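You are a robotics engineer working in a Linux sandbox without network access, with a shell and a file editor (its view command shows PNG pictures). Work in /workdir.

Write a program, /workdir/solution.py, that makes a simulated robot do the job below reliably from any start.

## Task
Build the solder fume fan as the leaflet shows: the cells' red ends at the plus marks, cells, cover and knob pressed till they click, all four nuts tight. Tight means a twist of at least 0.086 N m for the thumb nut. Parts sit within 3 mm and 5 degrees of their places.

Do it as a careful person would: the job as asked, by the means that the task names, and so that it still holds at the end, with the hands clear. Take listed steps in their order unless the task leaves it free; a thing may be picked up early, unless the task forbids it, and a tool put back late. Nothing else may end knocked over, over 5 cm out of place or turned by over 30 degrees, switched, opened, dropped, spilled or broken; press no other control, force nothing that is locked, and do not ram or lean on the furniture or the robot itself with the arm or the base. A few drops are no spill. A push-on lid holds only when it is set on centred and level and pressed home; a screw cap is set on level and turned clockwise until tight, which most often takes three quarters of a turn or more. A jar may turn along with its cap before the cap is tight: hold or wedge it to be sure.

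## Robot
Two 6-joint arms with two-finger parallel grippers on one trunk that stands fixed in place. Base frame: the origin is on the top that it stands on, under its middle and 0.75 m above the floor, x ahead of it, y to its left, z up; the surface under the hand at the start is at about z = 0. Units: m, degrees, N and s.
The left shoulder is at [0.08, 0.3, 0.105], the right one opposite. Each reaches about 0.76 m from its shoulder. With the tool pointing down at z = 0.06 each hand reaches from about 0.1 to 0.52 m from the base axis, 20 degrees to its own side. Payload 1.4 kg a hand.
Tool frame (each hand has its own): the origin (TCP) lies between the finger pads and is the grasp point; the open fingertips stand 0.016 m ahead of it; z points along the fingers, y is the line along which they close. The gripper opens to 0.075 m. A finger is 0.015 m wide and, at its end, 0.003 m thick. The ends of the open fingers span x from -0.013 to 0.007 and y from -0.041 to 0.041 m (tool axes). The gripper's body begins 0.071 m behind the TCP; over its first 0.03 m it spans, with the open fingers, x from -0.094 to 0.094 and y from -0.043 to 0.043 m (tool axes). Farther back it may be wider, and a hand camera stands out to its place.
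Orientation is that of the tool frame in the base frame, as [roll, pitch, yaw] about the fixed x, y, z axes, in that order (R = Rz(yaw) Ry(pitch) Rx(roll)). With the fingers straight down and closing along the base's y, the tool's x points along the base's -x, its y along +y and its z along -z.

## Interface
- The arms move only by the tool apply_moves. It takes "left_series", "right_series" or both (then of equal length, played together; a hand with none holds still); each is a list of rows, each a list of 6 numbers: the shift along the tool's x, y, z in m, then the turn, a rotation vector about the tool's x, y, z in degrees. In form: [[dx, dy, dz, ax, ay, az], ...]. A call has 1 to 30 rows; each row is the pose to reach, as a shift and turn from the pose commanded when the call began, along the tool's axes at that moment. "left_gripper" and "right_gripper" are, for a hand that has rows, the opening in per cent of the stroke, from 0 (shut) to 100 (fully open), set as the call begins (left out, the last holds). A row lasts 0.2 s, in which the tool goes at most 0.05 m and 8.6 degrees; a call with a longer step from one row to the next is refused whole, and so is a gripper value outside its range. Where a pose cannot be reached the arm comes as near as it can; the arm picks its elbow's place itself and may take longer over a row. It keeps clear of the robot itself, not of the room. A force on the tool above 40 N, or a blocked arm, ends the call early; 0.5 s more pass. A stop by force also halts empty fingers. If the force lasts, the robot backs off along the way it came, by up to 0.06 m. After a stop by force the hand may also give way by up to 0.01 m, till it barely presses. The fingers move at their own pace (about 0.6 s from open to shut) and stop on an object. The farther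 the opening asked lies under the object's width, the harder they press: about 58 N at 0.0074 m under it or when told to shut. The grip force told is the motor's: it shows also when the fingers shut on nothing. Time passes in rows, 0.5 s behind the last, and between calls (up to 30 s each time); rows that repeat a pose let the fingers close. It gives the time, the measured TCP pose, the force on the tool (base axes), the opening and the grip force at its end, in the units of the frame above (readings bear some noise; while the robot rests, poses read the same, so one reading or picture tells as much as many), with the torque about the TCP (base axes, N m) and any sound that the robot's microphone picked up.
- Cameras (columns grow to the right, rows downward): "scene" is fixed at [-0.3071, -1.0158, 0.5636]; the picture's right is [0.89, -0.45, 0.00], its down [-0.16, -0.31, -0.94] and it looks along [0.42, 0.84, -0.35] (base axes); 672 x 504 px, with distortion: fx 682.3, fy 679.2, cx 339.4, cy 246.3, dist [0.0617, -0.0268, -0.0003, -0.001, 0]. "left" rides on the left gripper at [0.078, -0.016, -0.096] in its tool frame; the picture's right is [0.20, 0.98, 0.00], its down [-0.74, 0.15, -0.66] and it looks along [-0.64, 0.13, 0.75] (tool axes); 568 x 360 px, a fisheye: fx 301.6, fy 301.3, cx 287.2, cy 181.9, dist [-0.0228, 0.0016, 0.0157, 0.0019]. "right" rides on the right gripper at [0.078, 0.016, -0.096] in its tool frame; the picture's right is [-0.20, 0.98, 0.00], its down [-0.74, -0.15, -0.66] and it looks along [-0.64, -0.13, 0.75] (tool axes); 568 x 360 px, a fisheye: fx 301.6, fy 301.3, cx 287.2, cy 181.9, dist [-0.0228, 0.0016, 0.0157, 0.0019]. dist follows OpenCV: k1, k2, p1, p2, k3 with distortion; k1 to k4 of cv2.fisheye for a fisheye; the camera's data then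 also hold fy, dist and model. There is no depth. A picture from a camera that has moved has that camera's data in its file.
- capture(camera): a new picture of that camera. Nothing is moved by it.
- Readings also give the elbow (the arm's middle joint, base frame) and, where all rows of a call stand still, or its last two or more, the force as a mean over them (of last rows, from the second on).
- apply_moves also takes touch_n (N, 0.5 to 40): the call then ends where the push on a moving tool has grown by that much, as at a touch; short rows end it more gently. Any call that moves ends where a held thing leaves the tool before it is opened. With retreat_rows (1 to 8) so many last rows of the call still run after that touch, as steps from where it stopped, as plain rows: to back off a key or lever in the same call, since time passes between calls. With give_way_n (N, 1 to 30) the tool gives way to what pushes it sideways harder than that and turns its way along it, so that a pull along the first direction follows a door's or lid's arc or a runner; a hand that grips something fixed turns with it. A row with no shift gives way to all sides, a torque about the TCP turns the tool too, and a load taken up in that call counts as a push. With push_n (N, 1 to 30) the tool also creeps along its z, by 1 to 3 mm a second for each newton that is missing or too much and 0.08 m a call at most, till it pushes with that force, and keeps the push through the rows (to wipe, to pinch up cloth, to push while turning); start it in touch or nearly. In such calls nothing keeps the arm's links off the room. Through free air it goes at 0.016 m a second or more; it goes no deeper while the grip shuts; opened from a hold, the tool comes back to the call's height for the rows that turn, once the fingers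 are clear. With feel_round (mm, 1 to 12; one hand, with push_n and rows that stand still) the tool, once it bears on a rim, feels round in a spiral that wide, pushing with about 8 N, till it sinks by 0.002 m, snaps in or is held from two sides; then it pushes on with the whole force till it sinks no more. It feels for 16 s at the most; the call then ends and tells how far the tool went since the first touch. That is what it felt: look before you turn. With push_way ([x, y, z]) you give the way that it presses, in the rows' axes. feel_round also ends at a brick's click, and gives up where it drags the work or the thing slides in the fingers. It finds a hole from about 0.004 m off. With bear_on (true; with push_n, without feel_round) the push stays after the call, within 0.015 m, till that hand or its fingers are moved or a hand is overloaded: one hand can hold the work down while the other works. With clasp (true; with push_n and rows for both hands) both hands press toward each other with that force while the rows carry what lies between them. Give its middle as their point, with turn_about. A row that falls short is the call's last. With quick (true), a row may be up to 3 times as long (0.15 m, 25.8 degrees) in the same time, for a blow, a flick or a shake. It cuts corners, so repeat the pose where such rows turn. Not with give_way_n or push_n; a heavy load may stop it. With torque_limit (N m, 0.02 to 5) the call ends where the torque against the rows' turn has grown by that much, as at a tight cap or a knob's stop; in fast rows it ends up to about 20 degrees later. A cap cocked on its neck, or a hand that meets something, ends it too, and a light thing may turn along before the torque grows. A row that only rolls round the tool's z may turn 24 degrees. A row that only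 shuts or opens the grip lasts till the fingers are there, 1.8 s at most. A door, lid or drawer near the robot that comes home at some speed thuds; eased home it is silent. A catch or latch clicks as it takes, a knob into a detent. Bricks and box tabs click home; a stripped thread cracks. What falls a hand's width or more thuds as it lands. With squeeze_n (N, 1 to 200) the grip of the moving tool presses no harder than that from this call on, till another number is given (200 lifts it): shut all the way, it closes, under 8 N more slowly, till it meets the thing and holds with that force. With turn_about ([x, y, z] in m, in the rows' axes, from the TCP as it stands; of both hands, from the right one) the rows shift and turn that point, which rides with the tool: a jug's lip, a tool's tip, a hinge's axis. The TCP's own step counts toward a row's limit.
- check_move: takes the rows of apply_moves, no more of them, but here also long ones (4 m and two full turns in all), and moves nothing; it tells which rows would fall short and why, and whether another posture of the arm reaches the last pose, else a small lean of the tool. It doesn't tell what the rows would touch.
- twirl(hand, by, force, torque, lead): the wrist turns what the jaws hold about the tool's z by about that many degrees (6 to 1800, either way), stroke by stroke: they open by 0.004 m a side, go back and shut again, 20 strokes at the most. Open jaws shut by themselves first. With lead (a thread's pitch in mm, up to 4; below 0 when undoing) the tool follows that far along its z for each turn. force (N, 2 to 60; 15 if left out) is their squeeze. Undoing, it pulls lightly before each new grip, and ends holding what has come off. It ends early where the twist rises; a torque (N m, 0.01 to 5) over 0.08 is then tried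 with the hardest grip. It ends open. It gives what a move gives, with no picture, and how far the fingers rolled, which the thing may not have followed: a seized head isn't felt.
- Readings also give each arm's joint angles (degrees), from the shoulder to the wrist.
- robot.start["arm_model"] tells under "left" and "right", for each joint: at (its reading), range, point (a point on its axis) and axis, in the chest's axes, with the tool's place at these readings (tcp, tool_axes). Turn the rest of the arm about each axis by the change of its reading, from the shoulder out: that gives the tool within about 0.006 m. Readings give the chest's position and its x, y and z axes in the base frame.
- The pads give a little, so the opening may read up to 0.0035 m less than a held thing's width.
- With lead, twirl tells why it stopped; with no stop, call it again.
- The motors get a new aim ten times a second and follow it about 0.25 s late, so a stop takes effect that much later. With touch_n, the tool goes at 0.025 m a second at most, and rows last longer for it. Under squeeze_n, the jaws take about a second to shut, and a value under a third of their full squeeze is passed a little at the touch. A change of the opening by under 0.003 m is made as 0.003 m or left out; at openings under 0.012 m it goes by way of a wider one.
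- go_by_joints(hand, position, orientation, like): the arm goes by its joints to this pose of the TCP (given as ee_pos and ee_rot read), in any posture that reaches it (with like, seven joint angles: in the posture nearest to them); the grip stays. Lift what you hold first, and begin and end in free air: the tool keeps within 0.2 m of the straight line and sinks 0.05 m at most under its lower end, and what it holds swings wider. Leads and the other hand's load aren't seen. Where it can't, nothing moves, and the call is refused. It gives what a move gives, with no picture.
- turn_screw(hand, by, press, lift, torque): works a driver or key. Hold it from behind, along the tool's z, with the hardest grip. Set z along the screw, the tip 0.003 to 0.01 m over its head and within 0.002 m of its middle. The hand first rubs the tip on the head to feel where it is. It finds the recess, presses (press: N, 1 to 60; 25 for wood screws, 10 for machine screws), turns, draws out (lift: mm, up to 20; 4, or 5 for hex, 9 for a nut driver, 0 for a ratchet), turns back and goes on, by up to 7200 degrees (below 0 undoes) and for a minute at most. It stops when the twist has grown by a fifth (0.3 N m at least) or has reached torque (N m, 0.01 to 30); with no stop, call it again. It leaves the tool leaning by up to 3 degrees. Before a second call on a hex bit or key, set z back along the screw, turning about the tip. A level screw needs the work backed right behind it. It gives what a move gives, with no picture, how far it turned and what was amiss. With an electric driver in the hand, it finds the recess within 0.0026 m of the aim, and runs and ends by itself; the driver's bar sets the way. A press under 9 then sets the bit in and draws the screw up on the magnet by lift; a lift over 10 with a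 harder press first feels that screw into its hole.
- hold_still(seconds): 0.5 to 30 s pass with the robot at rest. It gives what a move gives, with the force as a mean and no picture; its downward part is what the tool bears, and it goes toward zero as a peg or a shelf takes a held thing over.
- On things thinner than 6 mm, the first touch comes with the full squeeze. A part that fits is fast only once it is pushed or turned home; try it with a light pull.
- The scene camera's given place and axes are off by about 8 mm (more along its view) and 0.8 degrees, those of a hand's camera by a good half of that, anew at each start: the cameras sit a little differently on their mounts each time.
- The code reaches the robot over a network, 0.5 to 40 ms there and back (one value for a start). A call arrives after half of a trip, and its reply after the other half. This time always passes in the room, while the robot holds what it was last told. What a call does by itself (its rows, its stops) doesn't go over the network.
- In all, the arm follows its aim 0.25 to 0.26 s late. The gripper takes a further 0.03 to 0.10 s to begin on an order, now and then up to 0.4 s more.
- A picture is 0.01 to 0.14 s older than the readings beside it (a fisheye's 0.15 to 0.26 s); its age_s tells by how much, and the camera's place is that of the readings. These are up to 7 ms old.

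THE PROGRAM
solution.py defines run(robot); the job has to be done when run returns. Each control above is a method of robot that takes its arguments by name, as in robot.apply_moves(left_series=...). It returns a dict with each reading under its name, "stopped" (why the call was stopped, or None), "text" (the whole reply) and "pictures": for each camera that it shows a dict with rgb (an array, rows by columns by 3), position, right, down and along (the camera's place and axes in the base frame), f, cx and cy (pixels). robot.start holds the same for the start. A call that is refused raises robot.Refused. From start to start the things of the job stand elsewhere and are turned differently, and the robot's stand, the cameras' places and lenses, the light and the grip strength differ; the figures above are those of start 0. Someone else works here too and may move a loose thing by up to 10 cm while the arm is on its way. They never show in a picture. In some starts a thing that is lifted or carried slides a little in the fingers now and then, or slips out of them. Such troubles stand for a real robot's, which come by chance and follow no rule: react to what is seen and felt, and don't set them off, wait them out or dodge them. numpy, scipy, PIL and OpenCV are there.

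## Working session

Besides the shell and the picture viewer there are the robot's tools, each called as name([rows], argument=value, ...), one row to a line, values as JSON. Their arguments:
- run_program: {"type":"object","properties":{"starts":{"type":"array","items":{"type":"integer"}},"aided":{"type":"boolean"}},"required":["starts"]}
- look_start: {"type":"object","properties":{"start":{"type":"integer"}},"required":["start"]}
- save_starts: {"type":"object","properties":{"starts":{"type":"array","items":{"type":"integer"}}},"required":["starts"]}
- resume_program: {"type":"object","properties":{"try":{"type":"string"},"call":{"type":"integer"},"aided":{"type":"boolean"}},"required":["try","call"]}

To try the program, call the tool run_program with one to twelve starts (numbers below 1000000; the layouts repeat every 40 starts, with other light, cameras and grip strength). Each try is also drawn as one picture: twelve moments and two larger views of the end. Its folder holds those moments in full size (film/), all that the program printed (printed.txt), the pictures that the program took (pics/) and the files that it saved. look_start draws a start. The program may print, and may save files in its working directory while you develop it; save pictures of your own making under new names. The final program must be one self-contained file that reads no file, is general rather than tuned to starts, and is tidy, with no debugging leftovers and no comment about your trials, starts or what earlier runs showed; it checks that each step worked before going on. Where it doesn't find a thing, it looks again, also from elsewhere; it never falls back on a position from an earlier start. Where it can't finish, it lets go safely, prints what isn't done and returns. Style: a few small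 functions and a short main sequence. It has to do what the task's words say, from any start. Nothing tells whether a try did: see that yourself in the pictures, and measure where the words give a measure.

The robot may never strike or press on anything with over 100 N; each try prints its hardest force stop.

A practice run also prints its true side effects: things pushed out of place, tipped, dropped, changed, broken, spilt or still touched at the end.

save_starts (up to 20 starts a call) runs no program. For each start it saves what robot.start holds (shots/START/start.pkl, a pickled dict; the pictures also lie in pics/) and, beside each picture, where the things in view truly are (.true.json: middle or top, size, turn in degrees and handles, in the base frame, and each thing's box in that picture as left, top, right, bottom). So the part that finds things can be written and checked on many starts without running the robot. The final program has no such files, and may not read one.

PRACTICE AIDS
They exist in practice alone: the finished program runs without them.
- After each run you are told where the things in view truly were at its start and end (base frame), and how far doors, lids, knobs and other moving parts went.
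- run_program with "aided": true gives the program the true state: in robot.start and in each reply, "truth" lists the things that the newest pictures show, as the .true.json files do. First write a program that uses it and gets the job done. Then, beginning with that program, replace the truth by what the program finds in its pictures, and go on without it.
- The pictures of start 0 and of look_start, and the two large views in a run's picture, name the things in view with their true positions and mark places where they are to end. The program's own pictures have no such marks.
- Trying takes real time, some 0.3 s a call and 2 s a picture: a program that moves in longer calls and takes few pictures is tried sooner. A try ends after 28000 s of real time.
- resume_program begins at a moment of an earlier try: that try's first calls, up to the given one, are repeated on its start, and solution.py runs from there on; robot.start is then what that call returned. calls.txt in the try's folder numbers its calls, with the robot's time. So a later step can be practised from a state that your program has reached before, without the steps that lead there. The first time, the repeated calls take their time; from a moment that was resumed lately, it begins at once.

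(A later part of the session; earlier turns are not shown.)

```bash
cd /workdir; ls; wc -l src/* dev/*.py; cat src/a_geom.py src/b_shapes.py
```

```text
dev
pics
runs
shots
solution.py
src
start0
tmp
  140 src/a_geom.py
  132 src/b_shapes.py
  127 src/c_view.py
  189 src/d_belief.py
  113 src/e_arm.py
   86 src/f_find.py
   99 src/g_bench.py
   28 dev/arm0.py
   58 dev/ba.py
   54 dev/ba2.py
   21 dev/cam0.py
   25 dev/cover.py
   63 dev/fing.py
  110 dev/fit0.py
   25 dev/harness.py
   42 dev/kin.py
   63 dev/load.py
   12 dev/mont.py
   49 dev/reg.py
    9 dev/t.py
   15 dev/t_band.py
   32 dev/t_col.py
   25 dev/t_est.py
   12 dev/t_find.py
   22 dev/t_stock.py
   17 dev/zoom.py
 1568 total
"""Builds the solder fume fan with two soft arms and their hand cameras.

The readings of the arms are degrees off, so each picture is matched with shape
models of the fingers and the parts. One Kalman filter keeps the errors of both
arms and the places of all parts, and every move is made in true coordinates.
Lengths are in metres and angles in degrees; the shape models are in millimetres.
"""
import copy
import functools
import itertools

import cv2
import numpy as np
from scipy.linalg import block_diag
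from scipy.spatial import ConvexHull
from scipy.spatial.transform import Rotation

MM = 1e-3
UP = np.array([0.0, 0.0, 1.0])


class Setback(Exception):
    """A step did not work; it may be tried again."""


# ---------------------------------------------------------------- poses

def turn(axis, degrees):
    """Rotation about the x, y or z axis (0, 1, 2)."""
    c, s = np.cos(np.radians(degrees)), np.sin(np.radians(degrees))
    i, j = (axis + 1) % 3, (axis + 2) % 3
    R = np.eye(3)
    R[i, i], R[i, j], R[j, i], R[j, j] = c, -s, s, c
    return R


def pose(place=(0, 0, 0), R=np.eye(3)):
    T = np.eye(4)
    T[:3, :3], T[:3, 3] = R, place
    return T


def flat_pose(place, yaw=0.0):
    return pose(place, turn(2, yaw))


def yaw_of(T):
    return np.degrees(np.arctan2(T[1, 0], T[0, 0]))


def tilt_of(T):
    return np.degrees(np.arccos(np.clip(T[2, 2], -1, 1)))


def inverse(T):
    return pose(-T[:3, 3] @ T[:3, :3], T[:3, :3].T)


def act(T, points):
    return points @ T[:3, :3].T + T[:3, 3]


def nudged(T, twist):
    """T shifted by twist[:3] and turned about its own origin by twist[3:] (radians)."""
    return pose(T[:3, 3] + twist[:3], cv2.Rodrigues(np.array(twist[3:], float))[0] @ T[:3, :3])


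def twist_between(A, B):
    """The twist that nudges A to B."""
    return np.r_[B[:3, 3] - A[:3, 3], Rotation.from_matrix(B[:3, :3] @ A[:3, :3].T).as_rotvec()]


def raised(T, height):
    return pose(T[:3, 3] + height * UP, T[:3, :3])


def spread(*sigmas):
    """Variances of a twist from its deviations: three in mm, three in degrees."""
    return np.r_[np.array(sigmas[:3]) * MM, np.radians(sigmas[3:])] ** 2


def pointing_down(place, heading, lean=0.0):
    """Tool pose whose camera looks toward the heading; the fingers lean that way too."""
    return pose(place, turn(2, heading) @ turn(1, 180 - lean))


# ---------------------------------------------------------------- arm geometry
# Both arms use the same six angles here: pan, shoulder, elbow, wrist, side tilt, roll.

LOWEST = np.array([-140, -88, 2, -88, -88, -118.0])
HIGHEST = np.array([140, 118, 175, 88, 88, 118.0])
UPPER_ARM, FOREARM, WRIST = 0.264, np.array([0.245, 0, 0.06]), 0.074
WRIST_TO_TCP = np.array([0.044, 0, 0.1663])
FLIP = np.diag([-1.0, 1.0, -1.0])


def arm_chain(q):
    """Places and axes of the joints, and the tool pose, from the top of the arm's pillar."""
    R = turn(2, q[0])
    places, axes = [np.zeros(3), R[:, 0] * 0.02], [UP, R[:, 1]]
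    for angle, link in ((q[1], UPPER_ARM * UP), (q[2] - 90, FOREARM), (q[3] - 90, -WRIST * UP)):
        R = R @ turn(1, angle)
        places.append(places[-1] + R @ link)
        axes.append(R[:, 1])
    axes[-1] = R[:, 0]
    R = R @ turn(0, q[4]) @ turn(2, q[5]) @ FLIP
    return np.array(places + places[-1:]), np.array(axes + [-R[:, 2]]), pose(places[-1] + R @ WRIST_TO_TCP, R)


def arm_angles(T):
    """Joint angles for a tool pose, seen from the top of the pillar; nan if it is too far."""
    w = T[:3, 3] - T[:3, :3] @ WRIST_TO_TCP
    pan = np.degrees(np.arctan2(w[1], w[0]))
    M = turn(2, -pan) @ T[:3, :3]
    lean = np.arctan2(M[0, 2], -M[2, 2])
    r, h = np.hypot(w[0], w[1]) - 0.02 - WRIST * np.sin(lean), w[2] + WRIST * np.cos(lean)
    a, b, d = UPPER_ARM, np.linalg.norm(FOREARM), np.hypot(r, h)
    if not abs(a - b) < d < a + b:
        return np.full(6, np.nan)
    shoulder = np.degrees(np.arctan2(r, h) - np.arccos((a * a + d * d - b * b) / (2 * a * d)))
    elbow = 180 + np.degrees(np.arctan2(FOREARM[2], FOREARM[0]) - np.arccos((a * a + b * b - d * d) / (2 * a * b)))
    M = turn(1, np.degrees(lean)) @ M
    side = np.degrees(np.arcsin(np.clip(M[1, 2], -1, 1)))
    return np.array([pan, shoulder, elbow, 180 - np.degrees(lean) - shoulder - elbow, side,
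                     yaw_of(turn(0, -side) @ M @ FLIP)])


def joint_room(q):
    """Degrees left to the nearest joint stop."""
    return np.nan_to_num(np.minimum(q - LOWEST, HIGHEST - q).min(), nan=-99)


def gravity_torques(q):
    places, axes, tool = arm_chain(q)
    centres = np.r_[(places[1:4] + places[2:5]) / 2, [places[4], places[4] + 0.07 * tool[:3, 2]]]
    weights = 9.81 * np.array([1.2, 0.9, 0.45, 0.4, 0.7])
    levers = np.array([weights[j - 1:] @ (centres[j - 1:] - places[j]) for j in range(1, 5)])
    return levers[:, 0] * axes[1:5, 1] - levers[:, 1] * axes[1:5, 0]


# ---------------------------------------------------------------- shapes

COLOURS = {  # logarithms, against the table top: brightness, red over green, yellow over blue
    'table': (0, 0, 0), 'slab': (-.55, -.06, -.15), 'slot': (-1.1, -.03, -.1), 'steel': (-.55, 0, 0),
    'black': (-1.35, 0, 0), 'finger': (-1.5, 0, 0), 'white': (.17, 0, 0), 'hole': (-2, np.nan, np.nan),
    'red': (-.68, .85, .5), 'green': (-.55, -.62, .08), 'teal': (-.6, -.74, -.41), 'blue': (-.68, -.42, -.74),
    'orange': (-.48, .64, .92), 'pocket': (-1, .55, .7), 'brass': (-.55, .23, .9), 'yellow': (-.22, .19, 1.15)}
BOLD, FINE, VAGUE = 99, 2.6, 0  # from how many pixels away a piece's edges are sought


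class Solid:
    """A convex piece of a model: its planes, and sample points along its edges."""

    def __init__(self, corners, colour, reach=BOLD):
        corners = np.asarray(corners, float)
        hull = ConvexHull(corners)
        planes, face = np.unique(hull.equations.round(5) + 0.0, axis=0, return_inverse=True)
        self.colour, self.reach = colour, reach
        self.normals, self.offsets = planes[:, :3], -planes[:, 3] * MM
        self.centre = (corners.min(0) + corners.max(0)) / 2 * MM
        self.radius = np.linalg.norm(corners * MM - self.centre, axis=1).max()
        self.painted = np.ptp(corners, axis=0).min() < 0.5
        samples = []
        for i, k in itertools.product(range(len(hull.simplices)), range(3)):
            f, g = face[i], face[hull.neighbors[i, k]]
            a, b = corners[np.delete(hull.simplices[i], k)] * MM
            length = np.linalg.norm(b - a)
            if f < g and length > 0.3 * MM:
                n = int(np.ceil(length / (3 * MM)))
                samples += [[*(a + (b - a) * (u + 0.5) / n), *((b - a) / n), f, g] for u in range(n)]
        samples = np.array(samples)
        self.points, self.steps, self.faces = samples[:, :3], samples[:, 3:6], samples[:, 6:].astype(int)
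        self.crease = (self.normals[self.faces].prod(1).sum(1) < 0.55) & (not self.painted)

    def outline(self, eye):
        """Which samples lie on edges that show from there."""
        facing = (self.normals @ eye > self.offsets)[self.faces]
        return (facing[:, 0] != facing[:, 1]) | (facing.all(1) & self.crease)

    def hit(self, eye, rays):
        """Distance along each ray (inf for a miss) and the face that it meets."""
        slope = rays @ self.normals.T + 1e-12
        t = (self.offsets - self.normals @ eye) / slope
        entry = np.where(slope < 0, t, -1.0)
        near = entry.max(1)
        return np.where((near > 0) & (near <= np.where(slope > 0, t, 9).min(1)), near, np.inf), entry.argmax(1)

    def distance(self, points):
        return (points @ self.normals.T - self.offsets).max(1)


def block(width, depth, low, high, colour, at=(0, 0), corner=0.0, reach=BOLD):
    arc = np.radians(np.arange(0, 91, 22.5))
    ring = [(at[0] + sx * (width / 2 - corner + corner * np.cos(a)), at[1] + sy * (depth / 2 - corner + corner * np.sin(a)))
            for sx in (-1, 1) for sy in (-1, 1) for a in arc]
    return Solid([(*p, z) for p in set(ring) for z in (low, high)], colour, reach)


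def lathe(profile, colour, at=(0, 0), lying=False, reach=BOLD):
    """A round piece from (diameter, height) pairs; a lying one has its axis along x."""
    n = 24 if profile[0][0] > 5 else 12
    angles = np.arange(n) * 2 * np.pi / n
    scale = 0.5 * (1 + 3.3 / n ** 2)
    corners = np.array([(at[0] + d * scale * np.cos(a), at[1] + d * scale * np.sin(a), z) for d, z in profile for a in angles])
    return Solid(corners[:, [2, 0, 1]] if lying else corners, colour, reach)


def spot(diameter, height, colour, at=(0, 0), reach=FINE):
    return lathe([(diameter, height), (diameter, height + 0.02)], colour, at, reach=reach)


def patch(width, depth, height, colour, at=(0, 0), corner=0.0, reach=BOLD):
    return block(width, depth, height, height + 0.02, colour, at, corner, reach)


SLAB_TOP, FLOOR_TOP, ROD_TOP, SHAFT_TOP = 16.0, 18.0, 73.0, 27.6
STACK, HOLDER, SHAFT = np.array([42.0, 8.0]), np.array([-40.2, 8.0]), np.array([4.0, -34.0])
HOLES = np.array([(25, 25), (-25, 25), (-25, -25), (25, -25)], float)
BAYS = np.array([(0, 15.2), (0, -15.2)])


def base_solids():
    solids = [block(162, 92, 0, SLAB_TOP - 0.3, 'slab', corner=7),
              block(70.7, 53, SLAB_TOP, FLOOR_TOP, 'black', HOLDER, reach=VAGUE),
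              lathe([(9.6, SLAB_TOP), (9.6, 18)], 'steel', SHAFT, reach=VAGUE),
              lathe([(5, 18), (5, SHAFT_TOP)], 'steel', SHAFT, reach=VAGUE)]
    solids += [patch(37.8, 3, SLAB_TOP, 'slot', STACK + (0, 6 * k), 1.4, FINE) for k in range(-3, 4)]
    solids += [lathe([(3.6, SLAB_TOP), (3.6, ROD_TOP - 1.2), (2, ROD_TOP)], 'steel', STACK + h) for h in HOLES]
    solids += [block(1.2, 53, FLOOR_TOP, 31.4, 'black', HOLDER + (x, 0)) for x in (-34.6, 34.6)]
    for bay in HOLDER + BAYS:
        solids += [patch(12.9, 12.9, FLOOR_TOP + 0.05, 'red', bay + (24.1, 0)),
                   patch(8, 3.7, FLOOR_TOP + 0.05, 'white', bay + (-24, 3.2))]
        solids += [block(7, 1.2, FLOOR_TOP, 29, 'black', bay + (x, y), reach=VAGUE) for x in (-23, 23) for y in (-10, 10)]
    return solids


def corner_holes(height):
    return [spot(4.2, height + 0.05, 'hole', h) for h in HOLES]


SOLIDS = {
    'base': base_solids(),
    'cell': [lathe([(18, -32.5), (18, 20.5)], 'green', lying=True), lathe([(18, 20.5), (18, 32.5)], 'red', lying=True)],
    'cover': [block(76, 58, 0, 24, 'teal', corner=3)],
    'knob': [lathe([(16.5, 0), (16.5, 15)], 'yellow')],
    'spacer': [lathe([(12.8, 0.4), (12.8, 8.6)], 'blue'), spot(4.2, 9, 'hole')],
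    'fan': [block(60, 60, 0, 25, 'black', corner=3), spot(19.3, 25.05, 'white', reach=BOLD)] + corner_holes(25),
    'frame': [block(60, 60, 0, 12, 'orange', corner=3), patch(40.5, 40.5, 12.05, 'pocket')] + corner_holes(12),
    'filter': [block(39, 39, 0.4, 9, 'black', corner=1.5)],
    'guard': [block(60, 60, 0, 5, 'white', corner=3)] + corner_holes(5)
    + [spot(d, 5.05 + k * 0.03, ('slot', 'white')[k % 2]) for k, d in enumerate((45, 40.4, 35.6, 31, 26.2, 21.6, 16.8, 12.2))]
    + [patch(46, 2.4, 5.35, 'white', reach=VAGUE), patch(2.4, 46, 5.35, 'white', reach=VAGUE)],
    'nut': [lathe([(16.9, 3.2), (16.9, 11.6)], 'brass'), lathe([(12.5, 0), (12.5, 3.2)], 'brass', reach=VAGUE),
            spot(3.8, 12, 'hole')]}


FINGER_TIP = 16.0
FINGER_RINGS = [  # corners of a finger's cross sections, from its tip up
    [(6.5, -0.35, 14.7), (6.5, 2.9, 14.7), (-6, 0, 14.9), (-6, 3.2, 14.9)],
    [(6.4, 0.86, -9.8), (5.9, 7.42, -9.8), (-26.7, 0.45, -9.6), (-26.7, 6, -9.6)],
    [(6.3, 2.34, -39.7), (6.3, 19.23, -39.7), (-55.4, 2.87, -39.4), (-55.4, 16, -39.4)],
    [(8, 2.4, -53), (8, 26, -53), (-68, 3, -53), (-68, 26, -53)],
    [(8, 2.4, -72), (8, 26, -72), (-90, 3, -72), (-90, 26, -72)]]
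FINGERS = {side: [Solid(np.array(FINGER_RINGS[k] + FINGER_RINGS[k + 1]) * (1, side, 1), 'finger', BOLD if k < 2 else VAGUE) for k in range(4)]
           for side in (1, -1)}
PALM = block(102, 90, -110, -60, 'finger', (-43, 0), reach=VAGUE)


def hand_pieces(T, gap):
    return [(solid, T @ pose((0, side * gap / 2, 0))) for side in FINGERS for solid in FINGERS[side]] + [(PALM, T)]
```

```bash
cd /workdir; cat src/c_view.py src/d_belief.py
```

```text
# ---------------------------------------------------------------- pictures

CONTRAST = np.array([[.33, .34, .33], [1, -1, 0], [.5, .5, -1]])
GAMMA = 1.6


class View:
    """A hand camera's picture, with the arm's readings at that moment."""

    def __init__(self, picture, tool):
        self.tool, self.readings, self.gap = tool, (tool.q, tool.play, tool.gap), tool.gap
        self.rgb = cv2.GaussianBlur(picture['rgb'].astype(np.float32), (0, 0), 0.5)
        self.focus = np.array([picture['f'], picture['fy']])
        self.middle = np.array([picture['cx'], picture['cy']])
        self.bend = np.r_[np.array(picture['dist'][:4], float)[::-1], 1]
        self.size = np.array(self.rgb.shape[1::-1])
        self.T = tool.camera.T

    def colours(self):
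        """Each pixel's colour against the table's, and whether the hand leaves it free."""
        coarse = np.stack(np.meshgrid(np.arange(2, self.size[0], 4), np.arange(2, self.size[1], 4)), -1)
        rays = self.rays(coarse.reshape(-1, 2))
        free = np.isinf(cast(hand_pieces(self.T @ inverse(self.tool.camera.local), self.gap), self.T[:3, 3], rays)[0])
        near = self.rgb[2::4, 2::4].reshape(-1, 3)[free & (rays[:, 2] < -0.5)]
        low, high = np.percentile(near.sum(1), (50, 85))
        white = np.median(near[(near.sum(1) >= low) & (near.sum(1) <= high)], axis=0)
        free = cv2.resize(cv2.erode(free.reshape(coarse.shape[:2]).astype(np.float32), np.ones((3, 3))), tuple(self.size))
        return np.dstack([np.log((self.rgb + 4) / (white + 4)) @ CONTRAST.T, free]).astype(np.float32)

    def pixels(self, points):
        p = (points - self.T[:3, 3]) @ self.T[:3, :3]
        r = np.hypot(p[..., 0], p[..., 1]) + 1e-12
        angle = np.arctan2(r, p[..., 2])
        return p[..., :2] * (angle * np.polyval(self.bend, angle ** 2) / r)[..., None] * self.focus + self.middle

    def rays(self, pixels):
        m = (pixels - self.middle) / self.focus
        r = angle = np.hypot(m[..., 0], m[..., 1]) + 1e-12
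        for _ in range(4):
            angle = r / np.polyval(self.bend, angle ** 2)
        return np.concatenate([m * (np.sin(angle) / r)[..., None], np.cos(angle)[..., None]], -1) @ self.T[:3, :3].T

    def shades_at(self, points):
        """Colours at a grid of points in the room, and how well each is seen."""
        seen = cv2.remap(self.colours, self.pixels(points).astype(np.float32), None, cv2.INTER_LINEAR)
        return seen[..., :3], seen[..., 3] * np.minimum((0.25 / np.linalg.norm(points - self.T[:3, 3], axis=-1)) ** 4, 1.5)

    def inside(self, pixels, border=5):
        return ((pixels > border) & (pixels < self.size - 1 - border)).all(-1)


def cast(pieces, eye, rays):
    """For each ray the distance to the nearest (solid, pose) piece, its number and its shading."""
    depth, which, shade = np.full(len(rays), np.inf), np.full(len(rays), -1), np.ones(len(rays))
    for k, (solid, T) in enumerate(pieces):
        to_centre = act(T, solid.centre) - eye
        far = np.linalg.norm(to_centre)
        near = np.flatnonzero(rays @ to_centre > (np.sqrt(far ** 2 - solid.radius ** 2) if far > solid.radius else -far))
        if len(near):
            t, face = solid.hit((eye - T[:3, 3]) @ T[:3, :3], rays[near] @ T[:3, :3])
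            first = t < depth[near]
            near = near[first]
            depth[near], which[near] = t[first], k
            shade[near] = 0.55 + 0.45 * np.clip(solid.normals[face[first]] @ T[2, :3], 0, 1)
    return depth, which, shade


class Edges:
    """The edges of some pieces as they should show in a view, and where they are found."""

    def __init__(self, view, pieces, wanted):
        eye = view.T[:3, 3]
        rows = [np.zeros((0, 7))]
        for k in np.flatnonzero(wanted):
            solid, T = pieces[k]
            shown = solid.outline((eye - T[:3, 3]) @ T[:3, :3])
            rows.append(np.c_[act(T, solid.points[shown]), solid.steps[shown] @ T[:3, :3].T, np.full(shown.sum(), k)])
        rows = np.concatenate(rows)
        rows = rows[view.inside(view.pixels(rows[:, :3]))]
        self.points, self.piece = rows[:, :3], rows[:, 6].astype(int)
        self.limit = np.array([solid.reach for solid, _ in pieces])[self.piece]
        self.pixels = view.pixels(self.points)
        along = view.pixels(self.points + rows[:, 3:6]) - self.pixels
        length = np.linalg.norm(along, axis=1) + 1e-9
        self.share = np.minimum(length / 3, 1)
        self.normal = along[:, ::-1] * [-1, 1] / length[:, None]
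        rays = np.concatenate([view.rays(self.pixels + side * self.normal) for side in (0, -1, 1)])
        depth, which, shade = (a.reshape(3, -1) for a in cast(pieces, eye, rays))
        colours = np.array([COLOURS[solid.colour] for solid, _ in pieces] + [COLOURS['table']])[which]
        colours[..., 0] += np.log(shade)
        self.step = np.nan_to_num(colours[2] - colours[1])
        self.keep((depth[0] > np.linalg.norm(self.points - eye, axis=1) - 0.6 * MM)
                  & (np.linalg.norm(self.step, axis=1) > 0.2) & (self.share > 0.1))

    def keep(self, chosen):
        for name, value in vars(self).items():
            setattr(self, name, value[chosen])

    def search(self, view, reach):
        """Looks up to reach pixels across each edge for the expected step in colour."""
        k = np.arange(-reach.max() - 2, reach.max() + 2.1, 0.5)
        grid = (self.pixels[:, None, None] + k[:, None, None] * self.normal[:, None, None]
                + np.array([-1.2, 0, 1.2])[:, None] * (self.normal[:, ::-1] * [1, -1])[:, None, None])
        grid = grid.astype(np.float32).reshape(len(grid), -1, 2)
        profile = cv2.remap(view.rgb, grid, None, cv2.INTER_LINEAR, borderMode=cv2.BORDER_REPLICATE)
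        profile, k = profile.reshape(len(grid), -1, 3, 3).mean(2), k[2:-2]
        steps = np.log((profile[:, 4:] + 6) / (profile[:, :-4] + 6)) @ CONTRAST.T
        size = np.linalg.norm(self.step, axis=1, keepdims=True)
        score = (steps * (self.step / size)[:, None]).sum(2)
        off_colour = np.sqrt(np.maximum((steps ** 2).sum(2) - score ** 2, 0))
        score = np.minimum(score - 0.3 * off_colour, 0.6 * size + 0.2 * score)
        best = np.arange(len(grid)), (score * np.exp(-0.5 * (k / reach[:, None]) ** 2) * (abs(k) <= reach[:, None])).argmax(1)
        slope = profile[:, 4:] ** GAMMA - profile[:, :-4] ** GAMMA
        slope = np.maximum((slope * slope[best][:, None]).sum(2), 0)
        slope = (slope / (slope[best][:, None] + 1e-9)) ** 2
        self.offset = k[best[1]]
        for _ in range(3):
            weight = slope * np.exp(-0.5 * ((k - self.offset[:, None]) / 1.2) ** 2) + 1e-9
            self.offset = (weight @ k) / weight.sum(1)
        self.strength = np.clip((score[best] - 0.05) / 0.15, 0, 1)

    def gradient(self, view):
        """Pixels that each edge moves along its normal, per metre along each axis."""
        return np.stack([((view.pixels(self.points + 1e-5 * e) - self.pixels) * self.normal).sum(1) for e in np.eye(3)], 1) / 1e-5


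# ---------------------------------------------------------------- what is known

def lying(shift, yaw, height=0.15):
    """Variances for a thing that lies flat."""
    return spread(shift, shift, height, 0.15, 0.15, yaw)


class Belief:
    """One Gaussian over the errors of both arms and the places of all things."""

    def __init__(self):
        self.x, self.P = np.zeros(0), np.zeros((0, 0))

    def add(self, mean, variances):
        self.x, self.P = np.r_[self.x, mean], block_diag(self.P, np.diag(variances))
        return slice(len(self.x) - len(mean), len(self.x))

    def loosen(self, block, variances, keep=1.0):
        self.x[block] *= keep
        self.P[block] *= keep
        self.P[:, block] *= keep
        self.P[block, block] += np.diag(variances)

    def weigh(self, J, weights, residuals):
        """The step and the covariance that some measurements lead to."""
        P = np.linalg.solve(np.eye(len(self.x)) + self.P @ (J.T * weights @ J), self.P)
        return P @ (J.T @ (weights * residuals)), (P + P.T) / 2


class Frame:
    """An uncertain pose, which rides on a parent frame or stands in the room."""

    def __init__(self, belief, parent=None, anchor=np.eye(4), variances=np.zeros(6)):
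        self.belief, self.block = belief, belief.add(np.zeros(6), variances)
        self.parent, self.anchor = parent, anchor

    def put(self, parent, anchor, variances):
        self.parent, self.anchor = parent, anchor
        self.belief.loosen(self.block, variances, keep=0)

    @property
    def local(self):
        return nudged(self.anchor, self.belief.x[self.block])

    @property
    def T(self):
        return self.parent.T @ self.local if self.parent else self.local

    def jacobian(self):
        """How the frame's twist in the room follows from the belief's state."""
        J, R = np.zeros((6, len(self.belief.x))), np.eye(3)
        if self.parent:
            J, T = self.parent.jacobian(), self.parent.T
            R = T[:3, :3]
            J[:3] += np.cross(J[3:].T, R @ self.local[:3, 3]).T
        J[:, self.block] += block_diag(R, R)
        return J


class Thing(Frame):
    def __init__(self, belief, kind):
        super().__init__(belief)
        self.kind, self.solids, self.known = kind, SOLIDS[kind], False

    def put(self, parent, anchor, variances):
        super().put(parent, anchor, variances)
        self.known = True

    def pieces(self):
        T = self.T
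        return [(solid, T) for solid in self.solids]


class Tool:
    """The true pose of a hand: the read joint angles and a model of their errors."""
    ERRORS = np.array(  # mean and deviation: offsets, gains, sag per N m, play of the first joint
        [(0, 1.5), (0, 1.2), (0, 1.2), (0, 3), (0, 1.8), (0, 3.5)]
        + [(0.1, 0.15), (0, 0.15), (0.14, 0.15), (0.2, 0.25), (-0.42, 0.15), (0, 0.1)]
        + [(0.05, 0.02), (0.09, 0.04), (0.97, 0.15), (0.68, 0.1), (-0.12, 0.03)])
    SLACK = spread(0.4, 0.4, 0.4, 0.1, 0.1, 0.1)

    def __init__(self, belief, pillar, mount):
        self.belief, self.pillar = belief, pillar
        self.errors = belief.add(self.ERRORS[:, 0], self.ERRORS[:, 1] ** 2)
        self.foot = Frame(belief, None, pose(pillar, turn(1, -0.8)), spread(12, 8, 8, 0.5, 0.6, 0.1))
        self.slack = belief.add(np.zeros(6), self.SLACK)
        self.camera = Frame(belief, self, mount, spread(4.5, 3, 4.5, 0.3, 0.3, 0.3))
        self.q, self.play, self.gap, self.seen_at, self.memo = np.zeros(6), 0.0, 0.075, None, (None,)

    def terms(self, q):
        return np.c_[np.eye(6), np.diag((q - (0, 25, 80, 75, 0, 0)) / 50),
                     np.diag(np.r_[0, gravity_torques(q), 0])[:, 1:5], np.eye(6)[0] * self.play]

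    def chain(self):
        key = (self.q.tobytes(), self.play, self.belief.x[self.errors].tobytes())
        if key != self.memo[0]:
            terms = self.terms(self.q)
            self.memo = key, terms, *arm_chain(self.q + terms @ self.belief.x[self.errors])
        return self.memo[1:]

    @property
    def T(self):
        return nudged(self.foot.T @ self.chain()[-1], self.belief.x[self.slack])

    def jacobian(self):
        terms, places, axes, T = self.chain()
        J, R = self.foot.jacobian(), self.foot.T[:3, :3]
        J[:3] += np.cross(J[3:].T, R @ T[:3, 3]).T
        J[:, self.errors] = np.radians(np.r_[R @ np.cross(axes, T[:3, 3] - places).T, R @ axes.T]) @ terms
        J[:, self.slack] = np.eye(6)
        return J

    def pose_at(self, q):
        """The true pose at other readings."""
        T = arm_chain(q + self.terms(q) @ self.belief.x[self.errors])[-1]
        return nudged(self.foot.T @ T, self.belief.x[self.slack])

    def angles_for(self, T):
        """The readings at which the hand truly has this pose."""
        q = true = arm_angles(inverse(self.foot.T) @ nudged(T, -self.belief.x[self.slack]))
        for _ in range(2):
            q = true - self.terms(q) @ self.belief.x[self.errors]
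        return q

    def arrive(self, q, play, gap):
        """Takes new readings over; the unmodelled slack fades with the way gone."""
        keep = np.exp(-np.abs(q - self.q).sum() / 60)
        self.belief.loosen(self.slack, self.SLACK * (1 - keep ** 2), keep)
        self.q, self.play, self.gap = q, play, gap

    def pieces(self):
        return hand_pieces(self.T, self.gap)


def edge_terms(view, owners, wanted):
    """The edges that should show of the wanted owners, their owners' numbers and their Jacobian."""
    view.T = view.tool.camera.T
    pieces = [(k, piece) for k, owner in enumerate(owners) for piece in owner.pieces()]
    edges = Edges(view, [piece for _, piece in pieces], [owners[k] in wanted and piece[0].reach for k, piece in pieces])
    owner = np.array([k for k, _ in pieces])[edges.piece]
    gradient = edges.gradient(view)

    def moved_by(frame, chosen):
        return np.c_[gradient[chosen], np.cross(edges.points[chosen] - frame.T[:3, 3], gradient[chosen])] @ frame.jacobian()

    J = -moved_by(view.tool.camera, owner >= 0)
    for k in set(owner):
        J[owner == k] += moved_by(owners[k], owner == k)
    return edges, owner, J


def fit_view(belief, view, things, wanted, widest):
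    """Fits the wanted things to a picture. Gives the new covariance and, for each, how well and how much it shows."""
    owners = [view.tool] + [thing for thing in things if thing.known]
    prior, P, narrow = belief.x.copy(), belief.P, 1.0
    for _ in range(14):
        edges, owner, J = edge_terms(view, owners, [view.tool] + wanted)
        doubt = np.minimum(2.5 * np.sqrt(np.abs(J @ belief.P * J).sum(1)), widest)
        reach = np.maximum(doubt * narrow, 2)
        edges.search(view, reach)
        noise = np.maximum(reach / 3, 0.8)
        weights = edges.share * edges.strength * (reach < edges.limit) / (noise ** 2 + 2 * edges.offset ** 2)
        step, P = belief.weigh(J, weights, edges.offset + J @ (belief.x - prior))
        moved = np.abs(J @ (prior + step - belief.x)).max()
        belief.x, narrow = prior + step, narrow * 0.68
        if narrow * doubt.max() < 1.2 and moved < 0.5:
            break
    found = edges.share * edges.strength * (np.abs(edges.offset) < 1.3)
    shown = {o: edges.share[owner == k].sum() for k, o in enumerate(owners)}
    return P, {o: (found[owner == k].sum() / (shown[o] + 1e-6), shown[o]) for k, o in enumerate(owners)}


def observe(belief, view, things, wanted, widest=30, least=0.5):
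    """Takes a picture into the belief. Gives the wanted things that showed where they should."""
    tool = view.tool
    now = tool.q, tool.play, tool.gap
    tool.arrive(*view.readings)
    prior = belief.x.copy()
    while True:
        P, scores = fit_view(belief, view, things, wanted, widest)
        good = [thing for thing in wanted if scores[thing][0] > least]
        if all(thing in good or scores[thing][1] < 1 for thing in wanted):
            break
        belief.x, wanted = prior.copy(), good
    belief.P, view.T, view.scores = P, tool.camera.T, scores
    tool.arrive(*now)
    return good
```

```bash
cd /workdir; cat src/e_arm.py src/f_find.py src/g_bench.py
```

```text
# ---------------------------------------------------------------- moving an arm

TRAVEL_HEIGHT = 0.135
ROW_SHIFT, ROW_TURN = 0.035, 7.5


def read_pose(reply, side):
    return pose(reply[side + '_ee_pos'], Rotation.from_euler('xyz', reply[side + '_ee_rot'], degrees=True).as_matrix())


def eased_steps(length):
    """Shares of a way that is so many full rows long, with a soft start and end."""
    n = int(np.ceil(length + 2 * min(1, length + 0.01)))
    speed = np.minimum(np.minimum(np.arange(n) + 1, n - np.arange(n)), 3)
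    shares = np.cumsum(speed) / speed.sum()
    return shares if speed.max() / speed.sum() * length <= 1.05 else eased_steps(length + 0.5)


def rows_apart(A, B, shift=ROW_SHIFT):
    twist = twist_between(A, B)
    return max(np.linalg.norm(twist[:3]) / shift, np.degrees(np.linalg.norm(twist[3:])) / ROW_TURN)


class Arm:
    """Moves a hand to true poses."""

    def __init__(self, robot, side, belief):
        self.robot, self.side, self.sign = robot, side, 1 if side == 'left' else -1
        self.pillar = pose((0.06, 0.3 * self.sign, 0.105))
        mount = Rotation.from_euler('xyz', (-41.04, 0, 90 - 11.7 * self.sign), degrees=True).as_matrix()
        self.tool = Tool(belief, self.pillar[:3, 3], pose((0.0782, -0.0163 * self.sign, -0.0958), mount))
        self.take_readings(robot.start)
        self.aim = self.tool.q

    def take_readings(self, reply):
        q = arm_angles(inverse(self.pillar) @ read_pose(reply, self.side))
        self.tool.arrive(q, np.clip(self.tool.play + (q[0] - self.tool.q[0]) / 0.12, -1, 1), reply[self.side + '_finger_gap'])
        self.reply = reply

    def send(self, aims, gap=None, **options):
        """Plays one set of joint aims a row. Gives the reason if it ends early."""
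        if gap is not None:
            options[self.side + '_gripper'] = float(np.clip(gap / 0.075 * 100, 0, 100))
        for first in range(0, len(aims), 30):
            start, rows, rolled = inverse(arm_chain(self.aim)[-1]), [], np.zeros(3)
            for self.aim in aims[first:first + 30]:
                twist = twist_between(np.eye(4), start @ arm_chain(self.aim)[-1])
                if twist[3:] @ rolled < -2:
                    twist[3:] *= 1 - 2 * np.pi / np.linalg.norm(twist[3:])
                rolled = twist[3:]
                rows.append([*map(float, twist[:3]), *map(float, np.degrees(rolled))])
            self.take_readings(self.robot.apply_moves(**{self.side + '_series': rows}, **options))
            ended = self.reply['stopped'] or next((key for key in self.reply if 'reach' in key), None)
            if ended:
                self.aim = self.tool.q
                return ended

    def eased(self, T):
        """T, or the nearest pose that the arm reaches by leaning the hand outward and sinking."""
        out = np.degrees(np.arctan2(*(T - self.pillar)[1::-1, 3]))
        for k in range(40):
            E = pose(T[:3, 3] - max(k - 12, 0) * 3 * MM * UP, turn(2, out) @ turn(1, -2 * min(k, 12)) @ turn(2, -out) @ T[:3, :3])
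            if joint_room(self.tool.angles_for(E)) > 1.5:
                return E
        raise Setback('a pose is out of reach')

    def line(self, start, T, shift=ROW_SHIFT):
        """Joint aims along a straight line."""
        twist = twist_between(start, T)
        path = [self.tool.angles_for(nudged(start, twist * share)) for share in eased_steps(rows_apart(start, T, shift))]
        if np.isnan(path).any():
            raise Setback('a pose is out of reach')
        return list(np.clip(path, LOWEST + 0.3, HIGHEST - 0.3))

    def glide(self, T, shift=ROW_SHIFT, rest=2, **options):
        path = self.line(self.tool.pose_at(self.aim), T, shift)
        return self.send(path + path[-1:] * rest, **options)

    def settle(self, T, within=0.6 * MM, tries=6, **options):
        """Glides to T, and aims beyond it by what the joints' friction holds back. Gives that aim."""
        aim = T
        for _ in range(tries):
            if self.glide(aim, **options):
                raise Setback('the hand was stopped on its way')
            miss = twist_between(self.tool.T, T)
            if np.linalg.norm(miss * (1, 1, 0.4, 0, 0, 0.03)) < within:
                break
            aim = nudged(aim, np.clip(0.6 * miss * (1, 1, 1, 0, 0, 1), -0.02, 0.02))
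        return aim

    def swing(self, stations, **options):
        """Goes through joint space, by way of some sets of readings."""
        corners = np.array([self.aim] + list(stations))
        fine = np.concatenate([np.linspace(a, b, 12)[1:] for a, b in zip(corners, corners[1:])])
        fine = np.r_[corners[:1], fine]
        poses = [arm_chain(q)[-1] for q in fine]
        way = np.cumsum([0] + [rows_apart(A, B) + 1e-6 for A, B in zip(poses, poses[1:])])
        path = list(np.array([np.interp(eased_steps(way[-1]) * way[-1], way, column) for column in fine.T]).T)
        if self.send(path + path[-1:] * 2, **options):
            raise Setback('the hand was stopped on its way')

    def travel(self, T, **options):
        """Rises, swings over and comes down to T."""
        ends = [self.tool.angles_for(self.eased(raised(E, max(TRAVEL_HEIGHT - E[2, 3], 0)))) for E in (self.tool.T, T)]
        self.swing(ends + [self.tool.angles_for(T)], **options)

    def grip(self, gap, rows=3, **options):
        self.send([self.aim] * rows, gap, **options)

    def view(self):
        return View(self.robot.capture(camera=self.side)['pictures'][self.side], self.tool)


# ---------------------------------------------------------------- finding things

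FIELD = np.array([(-0.12, -0.44), (0.58, 0.44)])
SYMMETRY = {'base': 360, 'cell': 360, 'cover': 180, 'fan': 90, 'frame': 90, 'filter': 90, 'guard': 90,
            'knob': 0, 'spacer': 0, 'nut': 0}
SOUGHT = {  # grid size, height of the plane searched over the part's origin, colours that tell it, weight of its dark marks
    'base': (3, 17, ('slab', 'black', 'red'), 0), 'cover': (2, 14, ('teal',), 0), 'fan': (2, 24, ('black', 'white'), 0),
    'frame': (2, 11, ('orange',), 0), 'guard': (1, 5, ('white',), 0.8), 'cell': (2, 3, ('green', 'red'), 0),
    'filter': (2, 6, ('black',), 0), 'nut': (1, 12, ('brass',), 0.5), 'knob': (2, 11, ('yellow',), 0),
    'spacer': (2, 6, ('blue',), 0)}
DIMMEST = {'white': 0.45, 'table': 0.7, 'black': 2, 'slab': 0.45}


def field_grid(cell, height):
    x, y = np.meshgrid(*(np.arange(low, high, cell) for low, high in FIELD.T), indexing='ij')
    return np.stack([x, y, np.full_like(x, height)], -1)


def darkness(brightness):
    return cv2.GaussianBlur(brightness, (0, 0), 2.5) - brightness


def likeness(shades, colour):
    if colour == 'mark':
        return np.clip(darkness(shades[..., 0]) / 0.15, -1, 1)
    bright, hue = COLOURS[colour][0], np.array(COLOURS[colour][1:], np.float32)
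    depth = np.linalg.norm(hue)
    along = hue / depth if depth else np.array([1, 0], np.float32)
    off = shades[..., 1:] - hue
    misfit = (np.maximum(np.maximum(shades[..., 0] - bright - 0.25, bright - DIMMEST.get(colour, 0.6) - shades[..., 0]), 0) / 0.2) ** 2
    misfit += (off @ along / (0.06 + 0.3 * depth)) ** 2 + (off @ (along[::-1] * (1, -1)) / (0.09 + 0.07 * depth)) ** 2
    return np.exp(-0.5 * misfit)


def chart(views, grid, colours):
    """How much each place of the grid looks like each colour, and how well it was seen."""
    sums, seen = dict.fromkeys(colours, 0), 1e-6
    for view in views:
        shades, weight = view.shades_at(grid)
        seen = seen + weight
        for colour in colours:
            sums[colour] = sums[colour] + weight * likeness(shades, colour)
    return {colour: (total / (seen + 0.03)).astype(np.float32) for colour, total in sums.items()}, seen


@functools.cache
def stencils(kind):
    """Weights over a part seen from above, for each of its telling colours."""
    solids, (cell, _, colours, marks) = SOLIDS[kind], SOUGHT[kind]
    cell *= MM
    n = int((max(np.linalg.norm(solid.points[:, :2], axis=1).max() for solid in solids) + 10 * MM) / cell)
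    along = (np.arange(3 * (2 * n + 1)) - 3 * n - 1) * cell / 3
    rays = np.stack([*np.meshgrid(along, along, indexing='ij'), np.full((len(along),) * 2, -5.0)], -1)
    rays /= np.linalg.norm(rays, axis=-1, keepdims=True)
    which = cast([(solid, np.eye(4)) for solid in solids], 5 * UP, rays.reshape(-1, 3))[1].reshape(rays.shape[:2])
    shown = np.array([solid.colour for solid in solids] + ['table'])[which]
    away = cv2.distanceTransform((which < 0).astype(np.uint8), cv2.DIST_L2, 3) * cell / 3
    *masks, rim, marked = (cv2.resize(mask.astype(np.float32), (2 * n + 1,) * 2, interpolation=cv2.INTER_AREA) for mask in (
        *(shown == colour for colour in colours), (away > 3 * MM) & (away < 10 * MM), np.isin(shown, ('slot', 'hole'))))
    shares = np.array([mask.sum() for mask in masks]) ** 0.25
    shares *= (1 - marks) / shares.sum()
    weights = {colour: mask / mask.sum() * share for colour, mask, share in zip(colours, masks, shares)}
    weights[colours[0]] -= 0.8 * shares[0] * rim / rim.sum()
    if marks:
        weights['mark'] = -marks * darkness(marked) / np.abs(darkness(marked)).sum()
    return weights


def candidates(kind, views, count, low):
    """The places that look most like this kind of part, as (score, pose)."""
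    cell, weights = SOUGHT[kind][0] * MM, stencils(kind)
    grid = field_grid(cell, (low + SOUGHT[kind][1]) * MM)
    looks, n = chart(views, grid, weights)[0], len(weights[SOUGHT[kind][2][0]])
    best, best_yaw = np.full(grid.shape[:2], -1.0), np.zeros(grid.shape[:2])
    for yaw in np.arange(0, max(SYMMETRY[kind], 1), 6 if kind == 'base' else 10):
        spin = cv2.getRotationMatrix2D((n // 2, n // 2), yaw, 1)
        score = sum(cv2.filter2D(looks[c], -1, cv2.warpAffine(weights[c], spin, (n, n))) for c in weights)
        best_yaw[score > best], best = yaw, np.maximum(score, best)
    found = []
    for _ in range(count):
        i = np.unravel_index(best.argmax(), best.shape)
        found.append((best[i], flat_pose((*grid[i][:2], low * MM), best_yaw[i])))
        best[np.linalg.norm(grid - grid[i], axis=-1) < max(0.3 * n * cell, 12 * MM)] = -1
    return found


# ---------------------------------------------------------------- the bench

KIT = {'cover': 1, 'fan': 1, 'frame': 1, 'guard': 1, 'cell': 2, 'filter': 1, 'nut': 4, 'knob': 1, 'spacer': 4}
LEVELS = {'guard': (13, 0), 'cell': (14, 9)}  # heights of a part's origin on the tray and on the table
LOOKOUTS = [  # x, y toward the arm's side, z, heading toward the other side, lean
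    (.30, .30, .14, 0, 0), (.34, .16, .14, 20, 5), (.28, .04, .135, 10, 10), (.17, .15, .15, -15, 0),
    (.18, .20, .16, 75, 0), (.14, .12, .14, 120, 0), (.30, .10, .135, 130, 0), (.29, .32, .15, 105, 0)]


class Bench:
    """The arms, the parts and what is known of them."""

    def __init__(self, robot):
        self.belief = Belief()
        self.arms = [Arm(robot, side, self.belief) for side in ('left', 'right')]
        self.base, self.sighting = Thing(self.belief, 'base'), Frame(self.belief)
        self.things = [self.base] + [Thing(self.belief, kind) for kind, count in KIT.items() for _ in range(count)]
        self.first_doubts, self.views = np.diag(self.belief.P).copy(), []

    def observe(self, view, wanted, **options):
        return observe(self.belief, view, self.things, wanted, **options)

    def known(self):
        return [thing for thing in self.things if thing.known]

    def fit_mount(self, views):
        """Finds how the camera sits on the hand from the fingers, which stay sharp in the mean picture."""
        mean = copy.copy(views[0])
        mean.rgb = np.mean([view.rgb for view in views], axis=0)
        for widest in (40, 25, 12):
            fit_view(self.belief, mean, [], [], widest)
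        for view in views:
            self.observe(view, [], widest=4)

    def fit_base(self, views):
        """Finds the base in the pictures of an arm whose errors are not yet known."""
        belief, base, was_known = self.belief, self.base, self.base.known
        sightings = sorted([(*candidates('base', [view], 1, 0)[0], view) for view in views], key=lambda s: -s[0])
        for _, T, view in sightings:
            before = belief.x.copy(), belief.P.copy()
            if not was_known:
                base.put(None, T, lying(50, 30))
            now = view.tool.q, view.tool.play, view.tool.gap
            view.tool.arrive(*view.readings)
            self.sighting.put(view.tool.camera, inverse(view.T) @ T, np.zeros(6))
            J, miss = base.jacobian() - self.sighting.jacobian(), twist_between(base.T, self.sighting.T)
            step, belief.P = belief.weigh(J, 1 / spread(5, 5, 1e3, 1e3, 1e3, 4), miss)
            belief.x += step
            found = self.observe(view, [base], least=0.7)
            view.tool.arrive(*now)
            if found and view.scores[base][1] > 150:
                return [self.observe(other, [base], least=0.65) for _, _, other in sightings]
            belief.x, belief.P, base.known = *before, was_known
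        raise Setback('the base was not found')

    def adopt(self, thing, T, views):
        """Checks a place where a thing may lie against the pictures that show it best."""
        before = self.belief.x.copy(), self.belief.P.copy()
        thing.put(None, T, lying(2.5, 5, 1.5 if thing.kind in LEVELS else 0.15))
        weights = np.array([view.shades_at(T[None, None, :3, 3])[1].item() for view in views])
        best = [views[k] for k in np.argsort(-weights)[:3] if weights[k] > max(0.25 * weights.max(), 0.05)]
        if 2 * sum(bool(self.observe(view, [thing], least=0.55)) for view in best) > len(best):
            return True
        self.belief.x, self.belief.P, thing.known = *before, False
        return False

    def overlaps(self, kind, T):
        return any(solid.distance(act(inverse(place), T[None, :3, 3] + 2 * MM * UP)).min() < 3 * MM
                   for thing in self.known() for solid, place in thing.pieces())

    def seek(self, kind, views):
        """Looks in these pictures for the parts of a kind whose places are not known."""
        missing = [thing for thing in self.things if thing.kind == kind and not thing.known]
        found = [c for level in LEVELS.get(kind, (0,)) for c in candidates(kind, views, KIT.get(kind, 1) + 3, level)]
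        for score, T in sorted(found, key=lambda c: -c[0]):
            if missing and score > 0.25 and not self.overlaps(kind, T) and self.adopt(missing[0], T, views):
                missing.pop(0)
        return not missing

    def take_stock(self, views):
        """Calibrates both arms and finds the parts, from pictures of the whole table."""
        for arm in self.arms:
            own = [view for view in views if view.tool is arm.tool]
            self.fit_mount(own)
            self.fit_base(own)
        for _ in range(2):
            for kind in KIT:
                if any(thing.kind == kind and not thing.known for thing in self.things):
                    self.seek(kind, views)
            for view in views:
                self.observe(view, self.known())
            self.belief.P = np.diag(self.first_doubts)
            for thing in self.known():
                thing.put(None, flat_pose(thing.T[:3, 3] * (1, 1, thing.kind in LEVELS), yaw_of(thing.T)),
                          lying(10, 5, 1.5 if thing.kind in LEVELS else 0.15))
            for view in views:
                self.observe(view, self.known(), widest=4)
```

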